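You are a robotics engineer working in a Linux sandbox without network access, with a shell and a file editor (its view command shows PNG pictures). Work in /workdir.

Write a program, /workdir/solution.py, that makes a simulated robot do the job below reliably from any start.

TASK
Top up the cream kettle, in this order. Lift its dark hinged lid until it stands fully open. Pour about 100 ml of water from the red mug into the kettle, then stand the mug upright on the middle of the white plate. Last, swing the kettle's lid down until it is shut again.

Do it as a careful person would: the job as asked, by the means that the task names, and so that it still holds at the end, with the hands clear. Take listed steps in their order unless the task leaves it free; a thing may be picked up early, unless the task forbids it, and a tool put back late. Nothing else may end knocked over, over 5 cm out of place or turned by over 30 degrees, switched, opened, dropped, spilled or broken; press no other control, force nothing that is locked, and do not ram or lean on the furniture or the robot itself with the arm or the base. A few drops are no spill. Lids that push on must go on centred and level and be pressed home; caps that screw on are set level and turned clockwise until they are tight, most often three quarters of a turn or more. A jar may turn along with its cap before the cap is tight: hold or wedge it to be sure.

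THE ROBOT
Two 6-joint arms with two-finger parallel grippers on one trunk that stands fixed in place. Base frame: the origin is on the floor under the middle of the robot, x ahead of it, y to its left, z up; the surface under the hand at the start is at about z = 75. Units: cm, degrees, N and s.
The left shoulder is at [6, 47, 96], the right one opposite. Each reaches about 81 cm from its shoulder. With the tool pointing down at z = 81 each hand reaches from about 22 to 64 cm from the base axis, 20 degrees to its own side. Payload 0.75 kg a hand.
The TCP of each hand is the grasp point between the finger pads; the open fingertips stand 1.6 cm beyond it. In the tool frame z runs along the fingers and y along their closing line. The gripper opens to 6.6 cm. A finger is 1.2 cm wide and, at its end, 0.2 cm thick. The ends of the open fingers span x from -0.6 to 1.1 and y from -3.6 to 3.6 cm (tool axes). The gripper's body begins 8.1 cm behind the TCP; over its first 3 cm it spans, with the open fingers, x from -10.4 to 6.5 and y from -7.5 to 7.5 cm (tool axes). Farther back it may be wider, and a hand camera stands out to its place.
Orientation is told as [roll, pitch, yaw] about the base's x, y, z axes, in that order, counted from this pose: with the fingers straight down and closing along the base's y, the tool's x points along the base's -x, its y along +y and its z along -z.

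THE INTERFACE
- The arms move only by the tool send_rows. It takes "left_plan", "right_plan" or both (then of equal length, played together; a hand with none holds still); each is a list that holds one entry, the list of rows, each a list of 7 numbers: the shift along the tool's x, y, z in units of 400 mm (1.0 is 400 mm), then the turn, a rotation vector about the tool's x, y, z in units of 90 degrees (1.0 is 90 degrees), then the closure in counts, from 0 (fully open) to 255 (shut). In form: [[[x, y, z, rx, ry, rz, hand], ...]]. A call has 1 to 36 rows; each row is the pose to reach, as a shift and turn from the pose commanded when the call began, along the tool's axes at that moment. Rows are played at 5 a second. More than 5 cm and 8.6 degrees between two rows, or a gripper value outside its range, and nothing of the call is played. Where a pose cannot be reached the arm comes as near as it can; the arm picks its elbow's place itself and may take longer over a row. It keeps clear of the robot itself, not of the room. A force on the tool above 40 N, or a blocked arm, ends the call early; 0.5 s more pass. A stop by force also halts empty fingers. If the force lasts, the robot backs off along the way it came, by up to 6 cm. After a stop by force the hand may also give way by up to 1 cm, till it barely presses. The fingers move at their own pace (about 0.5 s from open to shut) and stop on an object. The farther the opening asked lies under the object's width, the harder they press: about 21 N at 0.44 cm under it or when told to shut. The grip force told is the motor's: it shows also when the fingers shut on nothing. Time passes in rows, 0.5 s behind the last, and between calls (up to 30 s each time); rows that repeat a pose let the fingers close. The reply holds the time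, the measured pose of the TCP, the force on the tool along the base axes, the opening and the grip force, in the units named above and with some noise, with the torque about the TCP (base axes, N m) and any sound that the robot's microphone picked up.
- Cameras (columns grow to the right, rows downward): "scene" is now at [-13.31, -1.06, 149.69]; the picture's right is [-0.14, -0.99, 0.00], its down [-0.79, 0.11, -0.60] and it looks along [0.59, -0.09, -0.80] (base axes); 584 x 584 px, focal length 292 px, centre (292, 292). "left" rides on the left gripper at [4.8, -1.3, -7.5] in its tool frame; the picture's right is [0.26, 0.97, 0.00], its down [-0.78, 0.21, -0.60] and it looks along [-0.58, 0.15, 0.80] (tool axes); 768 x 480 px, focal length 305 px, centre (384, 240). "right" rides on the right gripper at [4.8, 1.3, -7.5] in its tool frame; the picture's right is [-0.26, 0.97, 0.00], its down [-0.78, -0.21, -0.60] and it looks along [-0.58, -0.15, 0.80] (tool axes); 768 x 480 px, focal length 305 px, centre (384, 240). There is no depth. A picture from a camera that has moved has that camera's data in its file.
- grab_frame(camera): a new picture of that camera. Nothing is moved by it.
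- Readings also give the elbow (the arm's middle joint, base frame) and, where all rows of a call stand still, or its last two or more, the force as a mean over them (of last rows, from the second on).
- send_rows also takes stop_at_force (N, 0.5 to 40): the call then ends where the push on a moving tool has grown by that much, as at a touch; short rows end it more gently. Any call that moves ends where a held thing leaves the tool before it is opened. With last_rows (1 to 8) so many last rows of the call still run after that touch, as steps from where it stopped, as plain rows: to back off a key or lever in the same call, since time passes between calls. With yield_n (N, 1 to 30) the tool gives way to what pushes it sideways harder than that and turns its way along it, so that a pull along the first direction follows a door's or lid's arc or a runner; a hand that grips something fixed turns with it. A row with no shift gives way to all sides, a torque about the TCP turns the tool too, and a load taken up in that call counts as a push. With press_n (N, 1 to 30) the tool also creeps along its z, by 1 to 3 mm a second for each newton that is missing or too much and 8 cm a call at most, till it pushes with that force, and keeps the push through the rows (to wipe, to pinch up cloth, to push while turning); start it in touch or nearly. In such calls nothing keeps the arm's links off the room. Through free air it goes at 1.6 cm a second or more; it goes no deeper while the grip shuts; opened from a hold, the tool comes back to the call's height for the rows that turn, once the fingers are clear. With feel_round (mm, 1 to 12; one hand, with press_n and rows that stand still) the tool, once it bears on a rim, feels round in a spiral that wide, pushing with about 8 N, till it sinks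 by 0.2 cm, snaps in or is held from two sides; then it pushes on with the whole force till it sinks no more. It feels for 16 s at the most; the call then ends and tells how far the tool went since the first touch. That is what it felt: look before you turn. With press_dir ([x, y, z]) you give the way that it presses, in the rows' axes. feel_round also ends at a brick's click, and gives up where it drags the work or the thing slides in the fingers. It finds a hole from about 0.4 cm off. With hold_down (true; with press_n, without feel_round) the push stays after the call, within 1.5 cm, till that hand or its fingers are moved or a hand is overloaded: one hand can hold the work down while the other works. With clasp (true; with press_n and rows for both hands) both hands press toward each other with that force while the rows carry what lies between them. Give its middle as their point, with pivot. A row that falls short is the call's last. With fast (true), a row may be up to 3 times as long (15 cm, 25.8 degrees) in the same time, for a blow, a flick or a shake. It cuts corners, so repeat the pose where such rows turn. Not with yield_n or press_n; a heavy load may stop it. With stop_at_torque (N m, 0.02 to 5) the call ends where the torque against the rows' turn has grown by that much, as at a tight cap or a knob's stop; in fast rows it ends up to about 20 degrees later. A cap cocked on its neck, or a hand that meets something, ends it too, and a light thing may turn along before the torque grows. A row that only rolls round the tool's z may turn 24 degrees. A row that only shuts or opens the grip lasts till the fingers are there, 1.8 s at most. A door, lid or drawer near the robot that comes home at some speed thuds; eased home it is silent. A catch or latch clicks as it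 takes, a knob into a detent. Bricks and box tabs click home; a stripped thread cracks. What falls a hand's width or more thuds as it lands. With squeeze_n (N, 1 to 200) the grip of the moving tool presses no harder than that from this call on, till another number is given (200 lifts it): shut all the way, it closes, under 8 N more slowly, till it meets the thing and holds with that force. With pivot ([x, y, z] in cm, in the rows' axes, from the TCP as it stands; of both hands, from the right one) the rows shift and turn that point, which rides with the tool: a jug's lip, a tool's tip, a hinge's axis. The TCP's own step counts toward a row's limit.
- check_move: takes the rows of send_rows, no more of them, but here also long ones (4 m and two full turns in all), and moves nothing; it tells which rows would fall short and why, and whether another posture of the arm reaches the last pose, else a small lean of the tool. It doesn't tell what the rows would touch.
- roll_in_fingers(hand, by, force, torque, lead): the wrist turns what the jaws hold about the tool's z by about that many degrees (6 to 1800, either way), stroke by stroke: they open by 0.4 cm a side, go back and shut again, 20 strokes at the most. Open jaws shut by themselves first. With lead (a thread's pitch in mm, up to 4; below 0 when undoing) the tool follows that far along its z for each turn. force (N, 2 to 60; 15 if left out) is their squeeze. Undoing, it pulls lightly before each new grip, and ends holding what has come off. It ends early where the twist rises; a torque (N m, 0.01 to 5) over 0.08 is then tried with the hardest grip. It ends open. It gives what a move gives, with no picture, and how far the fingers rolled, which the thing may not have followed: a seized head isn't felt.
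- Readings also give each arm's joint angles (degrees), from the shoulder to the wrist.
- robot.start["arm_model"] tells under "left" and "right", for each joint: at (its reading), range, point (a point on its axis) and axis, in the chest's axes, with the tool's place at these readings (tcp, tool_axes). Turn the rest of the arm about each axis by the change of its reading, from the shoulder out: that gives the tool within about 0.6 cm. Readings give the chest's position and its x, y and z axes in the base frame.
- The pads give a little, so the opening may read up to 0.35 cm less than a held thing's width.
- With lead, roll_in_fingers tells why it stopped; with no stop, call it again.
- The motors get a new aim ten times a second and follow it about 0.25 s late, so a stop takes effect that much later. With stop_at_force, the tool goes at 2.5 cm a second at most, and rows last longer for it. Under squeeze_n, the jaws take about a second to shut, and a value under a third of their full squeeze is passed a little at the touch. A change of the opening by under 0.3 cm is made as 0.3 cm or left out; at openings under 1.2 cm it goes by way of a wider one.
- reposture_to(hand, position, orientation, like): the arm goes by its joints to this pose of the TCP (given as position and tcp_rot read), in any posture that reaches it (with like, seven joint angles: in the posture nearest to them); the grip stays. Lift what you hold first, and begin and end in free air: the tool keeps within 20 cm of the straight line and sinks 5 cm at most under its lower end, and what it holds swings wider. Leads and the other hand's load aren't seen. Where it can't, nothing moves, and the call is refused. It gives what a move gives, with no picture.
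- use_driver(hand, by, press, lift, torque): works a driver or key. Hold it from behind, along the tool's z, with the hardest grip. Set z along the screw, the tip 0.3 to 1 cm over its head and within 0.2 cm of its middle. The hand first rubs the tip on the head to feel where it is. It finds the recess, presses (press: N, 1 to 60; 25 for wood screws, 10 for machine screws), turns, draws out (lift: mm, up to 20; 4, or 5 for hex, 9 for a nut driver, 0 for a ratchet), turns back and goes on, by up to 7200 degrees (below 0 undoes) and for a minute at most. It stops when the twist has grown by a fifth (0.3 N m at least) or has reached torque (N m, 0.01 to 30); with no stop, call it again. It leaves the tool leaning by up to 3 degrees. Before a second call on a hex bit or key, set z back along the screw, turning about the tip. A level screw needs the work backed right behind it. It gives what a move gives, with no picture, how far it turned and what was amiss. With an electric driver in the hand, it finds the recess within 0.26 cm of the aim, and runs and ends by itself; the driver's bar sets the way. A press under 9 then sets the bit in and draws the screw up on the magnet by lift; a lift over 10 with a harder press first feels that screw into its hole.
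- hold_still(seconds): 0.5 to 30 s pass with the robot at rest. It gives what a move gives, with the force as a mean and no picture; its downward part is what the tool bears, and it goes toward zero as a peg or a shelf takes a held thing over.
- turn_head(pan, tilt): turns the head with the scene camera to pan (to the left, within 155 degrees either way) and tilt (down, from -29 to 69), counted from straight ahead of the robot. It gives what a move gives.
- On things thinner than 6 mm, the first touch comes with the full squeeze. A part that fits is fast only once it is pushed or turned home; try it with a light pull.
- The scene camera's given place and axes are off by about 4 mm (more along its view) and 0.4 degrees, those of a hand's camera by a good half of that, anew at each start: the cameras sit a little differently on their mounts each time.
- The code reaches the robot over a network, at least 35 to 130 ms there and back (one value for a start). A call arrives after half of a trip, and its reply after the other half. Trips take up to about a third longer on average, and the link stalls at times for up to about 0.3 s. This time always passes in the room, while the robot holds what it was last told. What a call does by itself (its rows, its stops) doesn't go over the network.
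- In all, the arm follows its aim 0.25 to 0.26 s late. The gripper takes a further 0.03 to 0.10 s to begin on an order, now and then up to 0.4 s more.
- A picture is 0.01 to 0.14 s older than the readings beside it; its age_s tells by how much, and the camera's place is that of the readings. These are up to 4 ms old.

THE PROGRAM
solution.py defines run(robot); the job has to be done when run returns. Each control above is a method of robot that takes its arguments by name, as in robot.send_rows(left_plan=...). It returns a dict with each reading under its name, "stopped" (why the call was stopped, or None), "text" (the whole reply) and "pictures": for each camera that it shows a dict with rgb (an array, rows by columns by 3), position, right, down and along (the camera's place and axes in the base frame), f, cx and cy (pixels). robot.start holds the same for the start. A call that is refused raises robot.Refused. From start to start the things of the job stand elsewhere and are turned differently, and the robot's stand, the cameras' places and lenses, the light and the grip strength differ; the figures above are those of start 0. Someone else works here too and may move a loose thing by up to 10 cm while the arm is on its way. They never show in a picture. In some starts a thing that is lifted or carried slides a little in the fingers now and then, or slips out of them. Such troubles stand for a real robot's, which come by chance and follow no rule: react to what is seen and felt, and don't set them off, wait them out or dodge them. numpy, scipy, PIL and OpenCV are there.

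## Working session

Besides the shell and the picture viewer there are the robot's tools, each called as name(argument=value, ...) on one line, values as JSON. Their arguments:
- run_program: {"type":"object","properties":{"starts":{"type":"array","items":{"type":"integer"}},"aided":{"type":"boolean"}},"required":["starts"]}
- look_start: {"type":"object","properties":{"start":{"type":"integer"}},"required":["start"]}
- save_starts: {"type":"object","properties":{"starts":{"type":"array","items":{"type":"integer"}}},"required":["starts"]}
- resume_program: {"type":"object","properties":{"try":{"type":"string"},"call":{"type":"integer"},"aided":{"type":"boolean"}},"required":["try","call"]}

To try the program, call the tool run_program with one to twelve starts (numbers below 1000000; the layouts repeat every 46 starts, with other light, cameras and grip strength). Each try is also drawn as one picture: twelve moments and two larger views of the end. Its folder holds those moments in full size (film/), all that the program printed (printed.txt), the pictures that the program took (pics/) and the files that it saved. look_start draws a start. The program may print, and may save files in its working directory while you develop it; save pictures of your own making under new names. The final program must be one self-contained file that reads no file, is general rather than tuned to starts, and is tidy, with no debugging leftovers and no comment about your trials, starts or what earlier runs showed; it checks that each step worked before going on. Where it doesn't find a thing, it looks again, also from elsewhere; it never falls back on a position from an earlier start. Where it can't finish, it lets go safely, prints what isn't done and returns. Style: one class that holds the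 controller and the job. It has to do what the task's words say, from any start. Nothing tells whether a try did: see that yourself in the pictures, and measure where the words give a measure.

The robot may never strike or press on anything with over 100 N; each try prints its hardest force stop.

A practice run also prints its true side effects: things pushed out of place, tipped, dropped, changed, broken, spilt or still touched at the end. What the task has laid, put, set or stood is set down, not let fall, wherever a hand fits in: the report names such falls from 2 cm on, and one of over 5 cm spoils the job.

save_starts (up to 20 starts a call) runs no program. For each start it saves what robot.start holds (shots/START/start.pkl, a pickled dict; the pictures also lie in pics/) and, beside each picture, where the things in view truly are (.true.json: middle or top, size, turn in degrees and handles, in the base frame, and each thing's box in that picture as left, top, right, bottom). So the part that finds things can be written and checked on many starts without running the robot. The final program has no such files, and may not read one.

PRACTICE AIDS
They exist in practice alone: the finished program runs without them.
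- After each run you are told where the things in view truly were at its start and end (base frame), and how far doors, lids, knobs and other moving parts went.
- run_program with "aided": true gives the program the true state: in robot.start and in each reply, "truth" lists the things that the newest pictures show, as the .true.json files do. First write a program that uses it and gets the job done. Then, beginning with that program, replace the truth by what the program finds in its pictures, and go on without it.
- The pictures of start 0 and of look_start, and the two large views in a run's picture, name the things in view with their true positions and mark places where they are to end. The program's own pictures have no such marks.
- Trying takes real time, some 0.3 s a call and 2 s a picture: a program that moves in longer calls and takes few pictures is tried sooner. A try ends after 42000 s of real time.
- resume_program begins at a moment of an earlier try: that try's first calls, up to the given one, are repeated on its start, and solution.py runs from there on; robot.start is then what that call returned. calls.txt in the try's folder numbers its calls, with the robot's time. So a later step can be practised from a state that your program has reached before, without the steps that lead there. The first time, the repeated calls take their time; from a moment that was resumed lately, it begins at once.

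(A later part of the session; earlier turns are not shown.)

```bash
cd /workdir; cat src/b_arm.py src/e_ctrl.py
```

```text
# ---------------------------------------------------------------- the arms and the room round them

SHOULDERS = {"left": np.array([6.0, 47.0, 96.0]), "right": np.array([6.0, -47.0, 96.0])}
UPPER_ARM, FOREARM, WRIST_TO_TCP, UPPER_ARM_KINK = 30.585, 30.0, 19.98, 11.24
LOWEST = np.array([-175, -104, 2, -175, 6, -175])  # the wrist is kept bent one way, off its singular pose
HIGHEST = np.array([175, 70, 150, 175, 126, 175])
JOINT_PLAY = np.array([0.18, 1.1, 0.42, 0.35, 0.28, 0.25])  # how far friction holds each joint behind its command
JOINT_SAG = np.array([0, -1.25, -0.2, 0, 0, 0])  # and how far the outstretched arm's weight does
FULL_OPENING, EMPTY_OPENING = 6.6, 0.15
TRUNK_FRONT, TRUNK_TOP = 19.0, 84.0
DOWN, TO_WRIST = turn(Y, 180), shift(Z, -WRIST_TO_TCP)


def joints_of(hand, tool):
    wrist = spot(tool) - WRIST_TO_TCP * tool[..., :3, 2] - SHOULDERS[hand]
    reach = length(wrist)

    def corner(near, far):
        return np.degrees(np.arccos(np.clip((near ** 2 + reach ** 2 - far ** 2) / (2 * near * reach), -1, 1)))

    slope = np.degrees(np.arccos(wrist[..., 2] / reach))
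    upper, fore = slope - corner(UPPER_ARM, FOREARM) - UPPER_ARM_KINK, slope + corner(FOREARM, UPPER_ARM)
    rest = turn(Y, -fore) @ turn(Z, -bearing(wrist)) @ tool
    return np.stack([bearing(wrist), upper, fore - upper,
                     bearing(rest[..., :2, 2]), tilt_of(rest), bearing(rest[..., 2, :2] * [-1, 1])], -1)


def tool_of(hand, joints):
    waist, shoulder, elbow, roll, bend, spin = np.moveaxis(joints, -1, 0)
    return (shift(SHOULDERS[hand]) @ turn(Z, waist) @ turn(Y, shoulder + UPPER_ARM_KINK) @ shift(Z, UPPER_ARM)
            @ turn(Y, elbow - UPPER_ARM_KINK) @ shift(Z, FOREARM)
            @ turn(Z, roll) @ turn(Y, bend) @ turn(Z, spin) @ shift(Z, WRIST_TO_TCP))


def parking(hand):
    outward = 18 * np.sign(SHOULDERS[hand][1])
    return upright(SHOULDERS[hand] + 30 * heading(outward) + 19 * Z, outward) @ DOWN


def remoteness(hand, poses):
    """0 where an arm lifts a load with ease, 1 where its joints' friction may read as a push that stops it."""
    return ramp(length(spot(poses) - SHOULDERS[hand]), 56, 66)


def drop(mugs):
    """0 for a mug just above the table, 1 for one that is unlikely to land upright if it falls."""
    return ramp(spot(mugs)[..., 2] - MUG_HEIGHT - TABLE_Z, 4, 12)


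def softness(hand, pose):
    """1 where an arm reaches well out and so gives way to a push, and less the nearer it works to its shoulder."""
    return np.clip(length((spot(pose) - SHOULDERS[hand])[:2]) / 48, 0.5, 1) ** 2


def unease(margin):
    """The cost of a margin: none from 1 on, and growing without bound as it shrinks to nothing."""
    return np.where(margin > 0, (1 / np.clip(margin, 1e-3, 1) - 1) ** 2, np.inf)


def strain(hand, tools):
    """The cost of poses for being near full stretch, a joint's limit, or the hand meeting its own arm."""
    joints = joints_of(hand, tools)
    forearm = turn(Z, -joints[..., 5]) @ turn(Y, -joints[..., 4])
    bracket = place(np.swapaxes(forearm, -1, -2), np.array([[-10.6, -2.6, 6.7], [-10.6, 2.6, 6.7]]))
    margins = [ramp(joints[..., 2], 39, 58),
               ramp(length((spot(tools) - SHOULDERS[hand])[..., :2]), 13, 21),
               ramp(np.minimum(joints - LOWEST, HIGHEST - joints).min(-1), 0, 16),
               ramp(length(np.maximum(bracket, [-np.inf, -np.inf, 0])).min(-1), 4, 7)]
    return unease(np.array(margins)).sum(0)


def crowding(hand, tools, room, body, wanted):
    """The cost of poses for bringing a cloud or the forearm nearer than wanted to the things, the table or the trunk."""
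    points = place(tools, body)
    trunk = np.hypot(np.maximum(points[..., 0] - TRUNK_FRONT, 0), np.maximum(points[..., 2] - TRUNK_TOP, 0))
    gaps = np.min([room.query(points, distance_upper_bound=wanted)[0], points[..., 2] - TABLE_Z, trunk], 0)
    straight = tool_of(hand, joints_of(hand, tools) * [1, 1, 1, 0, 0, 0])
    forearm = place(straight, np.outer(WRIST_TO_TCP + np.arange(0, FOREARM, 3), -Z))
    arm_gaps = room.query(forearm, distance_upper_bound=wanted + 3)[0] - 3
    return unease(ramp(np.minimum(gaps.min(-1), arm_gaps.min(-1)), 0.8, wanted))


def waypoints(start, goal, rng, mug_in_tool):
    """The wrist's poses at two ends, then just behind and above each of them, then round the first and between both."""
    count, tools = 160, np.array([start, goal])
    ends = tools @ TO_WRIST
    like = attitude(resample(ends, [0, 1], rng.uniform(-0.5, 1.5, count)))
    like[::2] = DOWN if mug_in_tool is None else turn(Z, yaw_of(like[::2] @ mug_in_tool)) @ attitude(invert(mug_in_tool))
    spin = turn(Z, rng.uniform(-180, 180, count) * rng.choice([0, 0.3, 1], count))
    places = spot(resample(ends, [0, 1], rng.uniform(0, 1, count))) + rng.normal([0, 0, 4], 6, (count, 3))
    sidesteps = shift(unit(rng.normal(Z, 1, (20, 3))), 5) @ ends[0]
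    lifts = [shift(Z, height) @ ends for height in (8, 3.5, 1.5)]
    return np.concatenate([ends, ends @ shift(Z, -8), *lifts, sidesteps, shift(places) @ spin @ like])


def route(hand, start, goal, room, body, rng, mug_in_tool, patience):
    """The legs of a clear path between two poses through random waypoints, if any; a held mug is kept level and low.

    The path may cost at most patience more than a free, straight one. The crowding or strain that an end has itself
    is excused close to it, and so is crowding on the ways in and out along the fingers or straight up and down.
    """
    nodes = waypoints(start, goal, rng, mug_in_tool)
    nodes = nodes[(np.arange(len(nodes)) < 6) | (strain(hand, nodes @ invert(TO_WRIST)) < 2)]
    joints = joints_of(hand, nodes @ invert(TO_WRIST))
    costs = length((joints[:, None] - joints) * [1, 1, 0.6, 0.3, 0.4, 0.2]) + 3

    def leg(a, b):
        return subdivide(nodes[[a, b]], 1.5, 4) @ invert(TO_WRIST)

    def troubles(tools):
        return np.array([crowding(hand, tools, room, body, 5.0), strain(hand, tools)])

    def hardship(a, b):
        tools = leg(a, b)
        if np.abs(np.diff(joints_of(hand, tools), axis=0)).max() > 30:
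            return np.inf
        gone, to_go = (length(spot(tools) - spot(end)) + length(twist_of(invert(end) @ tools)) / 4 for end in ends)
        excused = hard_at_ends @ np.array([gone < max(3, patience / 200), to_go < 3])
        excused[0] |= (a, b) in ((0, 2), (0, 4), (3, 1), (5, 1))
        each = np.minimum(troubles(tools), np.where(excused, 10, np.inf)).sum(0)
        if mug_in_tool is not None:
            mugs = tools @ mug_in_tool
            each += np.where(tilt_of(mugs) > 5 + tilt_of(ends @ mug_in_tool).max(), np.inf, tilt_of(mugs) / 30)
            each += 2 * remoteness(hand, mugs) ** 2 + 2 * np.maximum(drop(mugs) - drop(ends @ mug_in_tool).max(), 0)
        return 4 * each.sum()

    ends = np.array([start, goal])
    hard_at_ends, judged, limit = troubles(ends) > 3, set(), costs[0, 1] + patience
    while True:
        total, before = dijkstra(costs, indices=0, return_predecessors=True)
        if total[1] > limit:
            return None
        legs = [(before[1], 1)]
        while legs[0][0]:
            legs.insert(0, (before[legs[0][0]], legs[0][0]))
        if judged.issuperset(legs):
            return [leg(a, b) for a, b in legs]
        for a, b in set(legs) - judged:
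            costs[a, b] = costs[b, a] = costs[a, b] + hardship(a, b)
            judged.update([(a, b), (b, a)])


# ---------------------------------------------------------------- the controller and the job

class KettleJob:
    def __init__(self, robot):
        self.robot = robot
        self.readings = robot.start
        self.offsets = {hand: np.zeros(6) for hand in SHOULDERS}
        self.camera_shift = {hand: np.zeros(3) for hand in SHOULDERS}
        self.calibrated = set()
        self.commanded = {hand: self.joints(hand) for hand in SHOULDERS}
        self.aimed = {hand: self.tool(hand) for hand in SHOULDERS}
        self.opening = {hand: FULL_OPENING for hand in SHOULDERS}
        self.worker = None  # the hand that is out over the table
        self.way_out = None  # while its fingers are at a thing: the opening and the pose that free them
        self.mug_in_tool = None  # while it holds the mug
        self.tipping = None  # while it tips the mug: the tool's planned path, and how the mug sat at first
        self.overloaded = False  # whether the mug has proved too much for an outstretched arm
        self.things, self.overview = {}, None
        self.lid_angle, self.clicked = 0.0, False
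        self.first_volume, self.has_poured = None, False
        self.rng = np.random.default_rng(0)

    # ------------------------------------------------------------ moving

    def joints(self, hand):
        """The joint angles that go with the tool's pose as the motors read it."""
        roll, pitch, yaw = self.readings[hand + "_tcp_rot"]
        return joints_of(hand, upright(self.readings[hand + "_position"], yaw) @ turn(Y, pitch) @ turn(X, roll) @ DOWN)

    def tool(self, hand):
        return tool_of(hand, self.joints(hand) + self.offsets[hand])

    def width(self, hand):
        return self.readings[hand + "_gripper_width"]

    def send(self, hand, commands, openings=None):
        steps = invert(tool_of(hand, self.commanded[hand])) @ tool_of(hand, np.array(commands))
        closure = 255 * ramp(np.full(len(steps), self.opening[hand]) if openings is None else openings, FULL_OPENING, 0)
        rows = np.column_stack([spot(steps) / 40, twist_of(steps) / 90, closure])
        self.readings = self.robot.send_rows(**{hand + "_plan": [rows.tolist()]})
        self.commanded[hand] = commands[-1]
        self.clicked |= "click" in str(self.readings.get("heard"))
        stopped, fell_short = self.readings["stopped"], "out of reach" in self.readings["text"]
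        if stopped or fell_short:
            self.commanded[hand], self.aimed[hand] = self.joints(hand), self.tool(hand)
            self.overloaded |= "force" in str(stopped) and self.mug_in_tool is not None
            if not stopped:  # the robot's own aim is unknown then, so it is set anew
                self.readings = self.robot.reposture_to(hand=hand, position=self.readings[hand + "_position"],
                                                        orientation=self.readings[hand + "_tcp_rot"],
                                                        like=self.readings[hand + "_joint angles"])
            raise RuntimeError(f"the {hand} arm was stopped: {stopped or 'out of reach'}")

    def grip(self, hand, opening, gently_to=None, goal=None):
        """Moves the fingers to an opening by small steps, from gently_to on at once; the hand may go to a goal meanwhile."""
        start, end = min(self.width(hand), FULL_OPENING), opening if gently_to is None else gently_to
        shares = np.linspace(0, 1, int(abs(end - start) / 0.5) + 2)[1:]
        ends = np.array([self.aimed[hand], self.aimed[hand] if goal is None else goal])
        joints = joints_of(hand, resample(ends, [0, 1], np.r_[0, shares, 1, 1, 1]))
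        self.opening[hand], self.aimed[hand] = opening, ends[1]
        self.send(hand, self.commanded[hand] + joints[1:] - joints[0], np.r_[start + shares * (end - start), 3 * [opening]])

    def pinch(self, hand, least, most):
        self.grip(hand, 0, most)
        if not least < self.width(hand) < most or self.readings[hand + "_grip_force"] < 10:
            raise RuntimeError(f"the {hand} fingers didn't get a good hold")

    def sag(self, hand, tool):
        stretch = ramp(length((spot(tool @ shift(Z, -12)) - SHOULDERS[hand])[:2]), 31, 57)
        return JOINT_SAG * stretch * (1.0 if self.mug_in_tool is None else 1.4)

    def move(self, hand, poses, pace=1.0, touching=False):
        """Eases the tool along a path, making up for the joints' zero errors, sag and friction.

        In free air the path starts where the tool is. In touch with something it starts where the tool was last
        aimed, so that the push doesn't build up from move to move. Without a pace, each pose takes one row.
        """
        poses = np.array([self.aimed[hand] if touching else self.tool(hand), *poses])
        before = joints_of(hand, poses[0]) - self.offsets[hand]
        lag = self.commanded[hand] - before - self.sag(hand, poses[0])
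        play = np.clip(lag, -JOINT_PLAY, JOINT_PLAY)
        unexplained = np.clip(lag - play, -1.2, 1.2)
        self.aimed[hand] = poses[-1]
        for rows in eased(poses, pace) if pace else [poses[1:]]:
            commands = []
            for row in rows:
                joints = joints_of(hand, row) - self.offsets[hand]
                play = np.clip(play + np.clip(6 * (joints - before), -1.2, 1.2), -JOINT_PLAY, JOINT_PLAY)
                commands.append(joints + self.sag(hand, row) + play + unexplained)
                before = joints
            self.send(hand, commands)

    def settle(self, hand, pose, tolerance, pace=0.4):
        """Moves to a pose and corrects a few times; tells how far off the tool stays."""
        for _ in range(4):
            self.move(hand, [pose], pace)
            miss = length(spot(self.tool(hand)) - spot(pose))
            if miss < tolerance:
                break
        return miss

    def shape(self, name, gap):
        return kettle_shape(gap, self.lid_angle) if name == "kettle" else mug_shape(gap) if name == "mug" else plate_shape(gap)

    def room(self, *names):
        return cKDTree(np.vstack([place(self.things[name], self.shape(name, 0.8)[0]) for name in names or self.things]))

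    def travel(self, hand, goal):
        """Takes a hand to a pose by a clear way, after parking the other one."""
        if self.worker != hand:
            self.park()
        self.worker = hand
        body, room, pace = hand_shape(2.0, max(self.opening[hand], self.width(hand))), self.room(), 1.0
        if self.mug_in_tool is not None:
            body, room, pace = np.vstack([body, place(self.mug_in_tool, mug_shape(1.2)[0])]), self.room("kettle", "plate"), 0.55
        routes = (route(hand, self.tool(hand), goal, room, body, self.rng, self.mug_in_tool, patience)
                  for patience in (200, 350, 600, 1000, 2000, 2000))
        legs = next(filter(None, routes), None)
        if legs is None:
            raise RuntimeError(f"the {hand} arm has no clear way")
        for leg in legs:
            self.move(hand, leg[1:], pace)

    def stand_aside(self, hand):
        """Draws a raised arm in and swings it about its shoulder, out of the head camera's view of the table."""
        parked = joints_of(hand, parking(hand))
        for moving in ([0, 1, 1, 1, 1, 0], [1, 0, 0, 0, 0, 1]):
            for _ in range(8):
                joints = joints_of(hand, self.tool(hand))
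                try:
                    self.move(hand, tool_of(hand, np.linspace(joints, np.where(moving, parked, joints), 20)[1:]))
                    break
                except RuntimeError:  # the friction of an outstretched arm can read as a push
                    continue

    def park(self):
        if self.worker:
            self.travel(self.worker, parking(self.worker))
            self.worker = None

    def reach(self, hand, name, above, grip, opening):
        """Brings the fingers to a grip on a thing by way of a pose above it, with a last look from there."""
        self.opening[hand], planned = FULL_OPENING, self.things[name]
        self.travel(hand, planned @ above)
        if (name == "kettle" and self.lid_angle == LID_OPEN) or not self.locate(hand, name):
            self.confirm(name)
        if not alike(planned, self.things[name], 2.5, 25):
            raise RuntimeError(f"the {name} has been moved")
        self.grip(hand, opening)
        self.way_out = opening, invert(grip) @ above
        for share, tolerance in ((0.6, 0.3), (0, 0.22)):
            if self.settle(hand, self.things[name] @ shift(spot(above) - spot(grip), share) @ grip, tolerance) > 1.1:
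                raise RuntimeError(f"the {hand} fingers don't get to the {name}")

    def let_go(self):
        (opening, step), hand = self.way_out, self.worker
        self.grip(hand, opening)
        self.move(hand, [self.tool(hand) @ step], 0.5)
        self.way_out = None

    # ------------------------------------------------------------ looking

    def picture(self, camera):
        """A new picture; a hand camera's place is corrected by its arm's calibration."""
        view = dict(self.robot.grab_frame(camera=camera)["pictures"][camera])
        keys = "right", "down", "along", "position"
        view["pose"] = np.vstack([np.column_stack([view[key] for key in keys]), [0, 0, 0, 1]])
        if camera in SHOULDERS:
            in_tool = shift(self.camera_shift[camera]) @ invert(tool_of(camera, self.joints(camera))) @ view["pose"]
            view["pose"] = self.tool(camera) @ in_tool
        view.update(zip(keys, view["pose"][:3].T))
        if camera in SHOULDERS:
            view["hidden"] = finger_mask(view, self.tool(camera), self.width(camera))
        return view

    def survey(self):
        """Finds the things with the head camera, turning the head to look again for any that it misses."""
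        self.park()
        found = {}
        pan, tilt = self.robot.start["head pan, tilt"]
        for aside, lower in ((0, 0), (20, -5), (-20, -5), (0, -10)):
            if aside or lower:
                self.readings = self.robot.turn_head(pan=pan + aside, tilt=tilt + lower)
            self.overview = self.picture("scene")
            found = {**find_things(self.overview), **found}
            if len(found) == 3:
                self.things = {name: match["pose"] for name, match in found.items()}
                return
        raise RuntimeError("can't see the " + " or the ".join(sorted({"kettle", "mug", "plate"} - set(found))))

    def confirm(self, name):
        """Makes sure with the head camera that no table has come to light where a thing was."""
        points, colours = self.shape(name, 0.3)
        points = place(self.things[name], points[colours != DARK])
        points = points[render(self.overview, points)]
        then, now = (bare_share(view, colour_maps(view), points) for view in (self.overview, self.picture("scene")))
        if now > then + 0.08:
            raise RuntimeError(f"the {name} isn't where it was")

    def sighting(self, hand, name, view):
        """A standing thing's pose in a hand camera's picture, or None if it isn't near where it was.

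        A picture of the kettle also tells whether its lid is up.
        """
        guess = self.things[name]
        scales, leeway = ([1.0], STANDING) if hand in self.calibrated else (np.arange(0.86, 1.17, 0.025), LOOSE)

        def match(image, edges):
            return best_fit(fit_edges(view, image, edges, rough, leeway)
                            for rough in [guess] + search_edges(view, image, edges, guess, 5.0, scales))

        lid_angle = self.lid_angle
        if name == "kettle":
            lowered = min(self.lid_angle, LID_AJAR)
            fits = {lowered: match(brightness(view), lid_edges(spot(invert(guess) @ view["pose"]), lowered)),
                    LID_OPEN: match(brightness(view), MOUTH_RIM)}
            lid_angle = LID_OPEN if mouth_is_open(view, best_fit(fits.values())[0]) else lowered
            pose, share = fits[lid_angle]
        else:
            pose, share = match(warmth(view), MUG_RIM if name == "mug" else PLATE_RIM)
        surprise = ramp(length(spot(pose) - spot(guess)), 1.5, 3.5) if hand in self.calibrated else 0
        if share < 0.55 + 0.15 * surprise:
            return None
        self.lid_angle = lid_angle
        return pose

    def locate(self, hand, name):
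        """Takes a thing's place from a new picture of a hand camera; returns the picture if it shows the thing."""
        view = self.picture(hand)
        pose = self.sighting(hand, name, view)
        if pose is None:
            return None
        self.things[name] = upright(spot(pose), yaw_of(pose) + (handle_turn(view, pose) if name == "mug" else 0))
        return view

    def visit(self, hand, name, count):
        """Takes a hand's camera to one viewpoint of a thing after another."""
        camera = invert(self.tool(hand)) @ self.picture(hand)["pose"]
        self.opening[hand] = FULL_OPENING
        for pose in viewpoints(hand, name, self.things[name], camera, self.room(), count):
            self.travel(hand, pose)
            yield

    def calibrate(self, hand):
        """Looks at a thing in easy reach in several postures to learn the zero errors of an arm's joints."""
        if hand in self.calibrated:
            return
        name = "kettle" if hand == "left" else "mug"
        joints, seen = [], []
        for _ in self.visit(hand, name, 6):
            sighting = self.sighting(hand, name, self.picture(hand))
            if sighting is not None:
                joints.append(self.joints(hand))
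                seen.append(invert(self.tool(hand)) @ sighting)
        if len(seen) < 5:
            raise RuntimeError(f"the {name} isn't where it was")
        offsets, camera_shift, misses = fit_offsets(hand, np.array(joints), np.array(seen), self.things[name])
        if np.sum(misses < 0.35) < 4:
            raise RuntimeError(f"the looks at the {name} don't agree")
        self.offsets[hand], self.camera_shift[hand] = offsets, camera_shift
        self.calibrated.add(hand)

    def inspect(self, hand, name):
        """Locates a thing from close by, and from other sides if the first look doesn't show it."""
        self.calibrate(hand)
        for count in (1, 3):
            if any(self.locate(hand, name) for _ in self.visit(hand, name, count)):
                return
            self.confirm(name)
        raise RuntimeError(f"the {name} isn't as it should be")

    def gauge(self, hand):
        """How much water the standing mug holds."""
        self.calibrate(hand)
        views = (self.locate(hand, "mug") for _ in self.visit(hand, "mug", 4))
        depths = [water_depth(view, self.things["mug"]) for view in views if view]
        if len(depths) < 3:
            raise RuntimeError("can't see into the mug")
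        return ML_PER_CM * (MUG_DEPTH - np.median(depths))
```

```bash
cd /workdir; cat src/f_lid.py src/g_job.py
```

```text
    # ------------------------------------------------------------ the lid

    def prepare(self, purpose, plans):
        """Looks at the kettle with the hand that has the best of some plans for it, then plans anew for what it saw."""
        hand, = best_plan([(plan[0], hand) for hand in SHOULDERS for plan in plans(hand, self.things["kettle"])], purpose)
        self.inspect(hand, "kettle")
        return hand, *best_plan(plans(hand, self.things["kettle"]), purpose)

    def unlatch(self):
        """Spreads the lid off its catch, which may hold more than the kettle weighs, and levers if the fingers stall."""
        hand, (entered, pressed, spread, *levered) = self.prepare("free the lid", lambda hand, kettle: [plan_pry(hand, kettle)])
        if self.lid_angle == LID_OPEN:
            return
        self.reach(hand, "kettle", OUT_OF_SPOUT @ entered, entered, PRY_OPENING)
        kettle, freed = self.things["kettle"], 3.95
        raised = shift(Z, 1 - softness(hand, kettle)) @ kettle
        self.move(hand, [kettle @ pressed], 0.4, touching=True)
        self.grip(hand, 4.8, goal=raised @ spread)
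        for pose in levered:
            if self.width(hand) < freed:
                self.move(hand, [raised @ pose], 0.4, touching=True)
        if self.width(hand) < freed:
            raise RuntimeError("the lid's catch didn't give")
        self.lid_angle = LID_AJAR
        self.let_go()

    def swing_by_knob(self, hand, grip, angle):
        hold = knob_grip(self.lid_angle, *grip)
        self.reach(hand, "kettle", hold @ BACK, hold, KNOB_OPENING)
        self.pinch(hand, 1.85, 2.9)
        self.grip(hand, min(self.width(hand), 2.18) - 0.12)  # lightly, so that the knob can pivot
        beyond = angle + 3.5 * np.sign(angle - self.lid_angle)
        arc = self.things["kettle"] @ knob_grip(np.linspace(self.lid_angle, beyond, 20), *grip)
        self.move(hand, arc[1:5], 0.5, touching=True)
        if angle == LID_OPEN and spot(arc[4])[2] - spot(self.tool(hand))[2] > 0.85:
            self.move(hand, arc[3::-1], 0.5, touching=True)
            self.lid_angle = 0.0
            raise RuntimeError("the lid is still caught")
        self.move(hand, arc[5:], 0.5, touching=True)
        self.let_go()

    def swing_by_fork(self, hand, path, _):
        self.reach(hand, "kettle", path[0], path[6], FORK_OPENING)
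        self.way_out = FORK_OPENING, BACK
        for stage in path[7:].reshape(-1, 6, 4, 4):
            self.move(hand, self.things["kettle"] @ stage, 0.35, touching=True)
        self.way_out = None

    def swing_lid(self, angle):
        hand, way, swing = self.prepare("swing the lid", lambda hand, kettle: [
            (*plan_knob(hand, kettle), self.swing_by_knob), (*plan_fork(hand, kettle, angle < LID_OPEN), self.swing_by_fork)])
        if self.lid_angle == angle:
            return
        try:
            swing(hand, way, angle)
        finally:
            self.lid_angle = LID_OPEN  # keep clear of it till it has been seen
        self.inspect(hand, "kettle")
        if self.lid_angle != angle:
            raise RuntimeError("the lid didn't follow the hand")

    def open_lid(self):
        if min(plan_pry(hand, self.things["kettle"])[0] for hand in SHOULDERS) < TOO_COSTLY:
            self.unlatch()
        self.swing_lid(LID_OPEN)
        self.clicked = False

    def shut_lid(self):
        if self.lid_angle == LID_OPEN:
            self.swing_lid(LID_AJAR)
        elif self.clicked:
            return
        hand, touch = self.prepare("press the lid home", lambda hand, kettle: [plan_press(hand, kettle)])
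        if self.lid_angle == LID_OPEN:
            raise RuntimeError("the lid is still up")
        self.reach(hand, "kettle", shift(Z, 5) @ touch, shift(Z, 1) @ touch, 0)
        on_lid = self.things["kettle"] @ touch
        for depth in np.arange(1, 6) * softness(hand, on_lid):
            self.move(hand, [shift(Z, -depth) @ on_lid], 0.3, touching=True)
            if self.clicked:
                break
        self.move(hand, [shift(Z, 1) @ on_lid], 0.4, touching=True)
        self.let_go()
        if not self.clicked:
            raise RuntimeError("the lid didn't click home")
        self.park()

    # ------------------------------------------------------------ the mug

    def held_mug(self):
        return self.tool(self.worker) @ self.mug_in_tool

    def by_fingertips(self):
        """Whether the mug has slid so far that the fingers may fail to keep it from swinging."""
        return spot(invert(self.mug_in_tool))[2] > 0

    def see_hold(self):
        """Takes from a picture how the mug sits in the fingers now; tells whether that could be seen."""
        if self.width(self.worker) < EMPTY_OPENING:
            raise RuntimeError("the mug has slipped out")
        mug_in_tool, share = fit_hold(self.picture(self.worker), self.tool(self.worker), self.mug_in_tool)
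        if share > 0.5:
            self.mug_in_tool = mug_in_tool
        return share > 0.5

    def check_hold(self):
        """Makes sure that the mug is held well; tells whether it sits as it did."""
        before = self.mug_in_tool
        if not self.see_hold() or self.by_fingertips():
            raise RuntimeError("the mug doesn't sit well in the fingers")
        return alike(before, self.mug_in_tool, 0.7, 6)

    def pick_up(self, hand, grip):
        self.reach(hand, "mug", OVER_RIM @ grip, grip, RIM_OPENING)
        self.pinch(hand, EMPTY_OPENING, 1.6)
        self.mug_in_tool = invert(self.tool(hand)) @ self.things["mug"]
        self.move(hand, [shift(Z, 2.5) @ self.tool(hand)], 0.25)
        self.check_hold()

    def bring_over(self, goal):
        """Carries the mug to just above a pose; held by the fingertips, it is left to hang beneath them."""
        hand, grip, tilts = self.worker, invert(self.mug_in_tool), np.array([0, 10, 20]) * self.by_fingertips()
        tools = shift(Z, 4) @ on_edge(goal, bearing(spot(goal) - spot(goal @ grip)), tilts) @ grip
        costs = strain(hand, tools) + crowding(hand, tools, self.room("kettle", "plate"), hand_shape(2.0), 4.5) - tilts / 10
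        self.travel(hand, tools[costs.argmin()])

    def set_down(self, goal):
        """Lowers the mug as it hangs, rights it once its foot bears, and lets go."""
        self.see_hold()
        grip, held = invert(self.mug_in_tool), self.held_mug()
        touching = on_edge(goal, bearing(held[:3, 2]), tilt_of(held)) @ grip
        self.settle(self.worker, shift(Z, 1.2) @ touching, 0.35, 0.3)
        self.move(self.worker, [shift(Z, -0.4) @ touching, shift(Z, -0.8) @ goal @ grip], 0.15)
        self.things["mug"], self.mug_in_tool = goal, None
        self.way_out = RIM_OPENING, invert(grip) @ OVER_RIM @ grip
        self.let_go()

    def carry(self, goals):
        """The right hand takes the mug to the easiest of some poses."""
        self.inspect("right", "mug")
        room = self.room("kettle", "plate")
        grip, goal = best_plan([(*plan_carry("right", self.things["mug"], goal, room), goal) for goal in goals], "carry the mug")
        self.pick_up("right", grip)
        self.bring_over(goal)
        self.confirm("plate")
        self.set_down(goal)

    def shared_spot(self):
        """A bare place for the mug, as near to both shoulders as there is room."""
        view, maps = self.overview, colour_maps(self.overview)
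        maps[WOOD, silhouette(view, place(self.things["mug"], mug_shape(1.0)[0]), 5)] = 1
        places = level_grid(np.array([41, 0, TABLE_Z]), 14, 1.0).reshape(-1, 3)
        costs = (np.max([length(places - shoulder) for shoulder in SHOULDERS.values()], 0)
                 - 100 * bare_share(view, maps, places[:, None] + lathe([(0, 0), (7.5, 0)], 1.0))
                 - 3 * np.minimum(self.room("kettle", "plate").query(places + 6 * Z)[0], 13))
        return places[costs.argmin()] + MUG_HEIGHT * Z

    def choose_pourer(self, tilts):
        """The hand that pours best; where that helps much, the mug is first set down within easy reach of both."""
        kettle, room, spare = self.things["kettle"], self.room("kettle", "plate"), self.shared_spot()
        stands = [self.things["mug"]] + [upright(spare, yaw) for yaw in (0, 120, 240)]
        options = list(itertools.product(range(len(stands)), SHOULDERS))
        detours = [0] + [1.7 + plan_carry("right", stands[0], stand, room)[0] for stand in stands[1:]]
        stretches = np.array([remoteness(hand, np.array([stands[stand], kettle])).max() for stand, hand in options])
        index, cost = cheapest(np.repeat(detours, len(SHOULDERS)) + (8 if self.overloaded else 2) * stretches,
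                               lambda i: plan_take(options[i][1], kettle, stands[options[i][0]], tilts, room)[0])
        stand, hand = best_plan([(cost, *options[index])], "pour")
        if stand:
            self.carry([stands[stand]])
        return hand

    def tip(self, hand, tilts):
        """Brings the held mug over the kettle and tips it, briskly at first, since a trickle would cling to its wall."""
        kettle, room = self.things["kettle"], self.room("kettle", "plate")
        flowing = np.unique(np.minimum(tilts[1] + np.cumsum([0.6, 1.2] + 8 * [1.8] + 26 * [0.8]), tilts[-1]))
        for _ in range(3):
            way, = best_plan([plan_pour(hand, kettle, self.held_mug(), invert(self.mug_in_tool), tilts, room)], "pour")
            mugs = pouring(hand, kettle, np.r_[np.linspace(*tilts[:2], 9), flowing], *way)
            self.travel(hand, mugs[0] @ invert(self.mug_in_tool))
            if self.check_hold():
                break
        self.confirm("kettle")
        self.tipping = mugs @ invert(self.mug_in_tool), self.mug_in_tool
        self.move(hand, mugs[:9] @ invert(self.mug_in_tool), 0.2)
        self.check_hold()
        self.settle(hand, mugs[8] @ invert(self.mug_in_tool), 0.6, 0.1)
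        self.has_poured = True
        self.move(hand, mugs[9:] @ invert(self.mug_in_tool), None, touching=True)
        self.readings = self.robot.hold_still(seconds=5)
        self.see_hold()

    def put_back(self):
        """Stands the held mug where it was taken; a tipped one is first righted, and may be stood in easier reach."""
        hand, grip = self.worker, invert(self.mug_in_tool)
        if self.tipping is not None:
            tools, hold = self.tipping
            passed = np.searchsorted(tilt_of(tools @ self.mug_in_tool), tilt_of(self.held_mug()) - 1)
            slid = spot((self.mug_in_tool - hold) @ shift(Z, -MUG_HEIGHT / 2))
            self.move(hand, tools[:max(passed, 1)][::-1] @ shift(-slid), 0.35)
            stands = np.array([self.things["mug"], upright(self.shared_spot(), yaw_of(self.things["mug"]))])
            costs = (strain(hand, shift(Z, 4) @ stands @ grip) + 2 * remoteness("right", stands) + [0, 0.7]
                     + crowding(hand, stands @ grip, self.room("kettle", "plate"), hand_shape(2.0), 4.5))
            self.things["mug"], self.tipping = stands[costs.argmin()], None
        if length(spot(self.held_mug()) - spot(self.things["mug"])) > 4:
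            self.bring_over(self.things["mug"])
        self.set_down(self.things["mug"])

    def pour(self):
        """Pours by tilt, and tells from the water's level before and after how much has gone."""
        if self.lid_angle != LID_OPEN:
            self.open_lid()
        hand = self.choose_pourer(pouring_tilts(1.5 * POUR_ML, POUR_ML / 2))
        self.inspect(hand, "kettle")
        if self.lid_angle != LID_OPEN:
            raise RuntimeError("the lid has fallen shut")
        volume, overdo = self.gauge(hand), 0.0
        if not self.has_poured:
            self.first_volume = volume
        keep = max(self.first_volume - POUR_ML, 0)
        for _ in range(3):
            if volume < keep + 12:
                break
            tilts = pouring_tilts(volume, keep - overdo)
            grip, = best_plan([plan_take(hand, self.things["kettle"], self.things["mug"], tilts, self.room("kettle", "plate"))], "pour")
            self.pick_up(hand, grip)
            self.tip(hand, tilts)
            self.put_back()
            volume = self.gauge(hand)
            overdo += min(volume - keep, 20) * 0.7
        print(f"poured about {self.first_volume - volume:.0f} ml")
        if volume > keep + 15:
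            raise RuntimeError("too little water has come out")

    def stand_mug_on_plate(self):
        for _ in range(3):
            self.inspect("right", "plate")
            middle = spot(self.things["plate"]) * [1, 1, 0] + (TABLE_Z + PLATE_WELL + MUG_HEIGHT) * Z
            self.carry(upright(np.tile(middle, (6, 1)), yaw_of(self.things["mug"]) + np.arange(0, 360, 60)))
            self.survey()
            if length((spot(self.things["mug"]) - spot(self.things["plate"]))[:2]) < 2.0:
                return
        raise RuntimeError("the mug is off the plate's middle")

    # ------------------------------------------------------------ the job

    def get_ready(self):
        for hand in SHOULDERS:
            self.stand_aside(hand)
        self.survey()

    def come_clear(self):
        """Stands a held mug back where it was, frees the fingers and parks the hand."""
        if self.mug_in_tool is not None and self.width(self.worker) > EMPTY_OPENING:
            self.put_back()
        self.mug_in_tool = self.tipping = None
        if self.way_out:
            self.let_go()
        self.park()

    def attempt(self, step):
        """Tries a step a few times, with clear hands and a fresh look at the table after each trouble."""
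        for again in range(6):
            try:
                if again:
                    self.come_clear()
                    self.survey()
                step()
                return True
            except (RuntimeError, ValueError, self.robot.Refused) as trouble:
                print("trouble:", trouble)
        return False

    def run(self):
        steps = {"find the things": self.get_ready, "open the lid": self.open_lid, "pour the water": self.pour,
                 "stand the mug on the plate": self.stand_mug_on_plate, "shut the lid": self.shut_lid}
        for done, step in enumerate(steps.values()):
            if not self.attempt(step):
                self.attempt(self.come_clear)
                print("not done:", ", ".join(list(steps)[done:]))
                return
        print("done")


def run(robot):
    KettleJob(robot).run()
```

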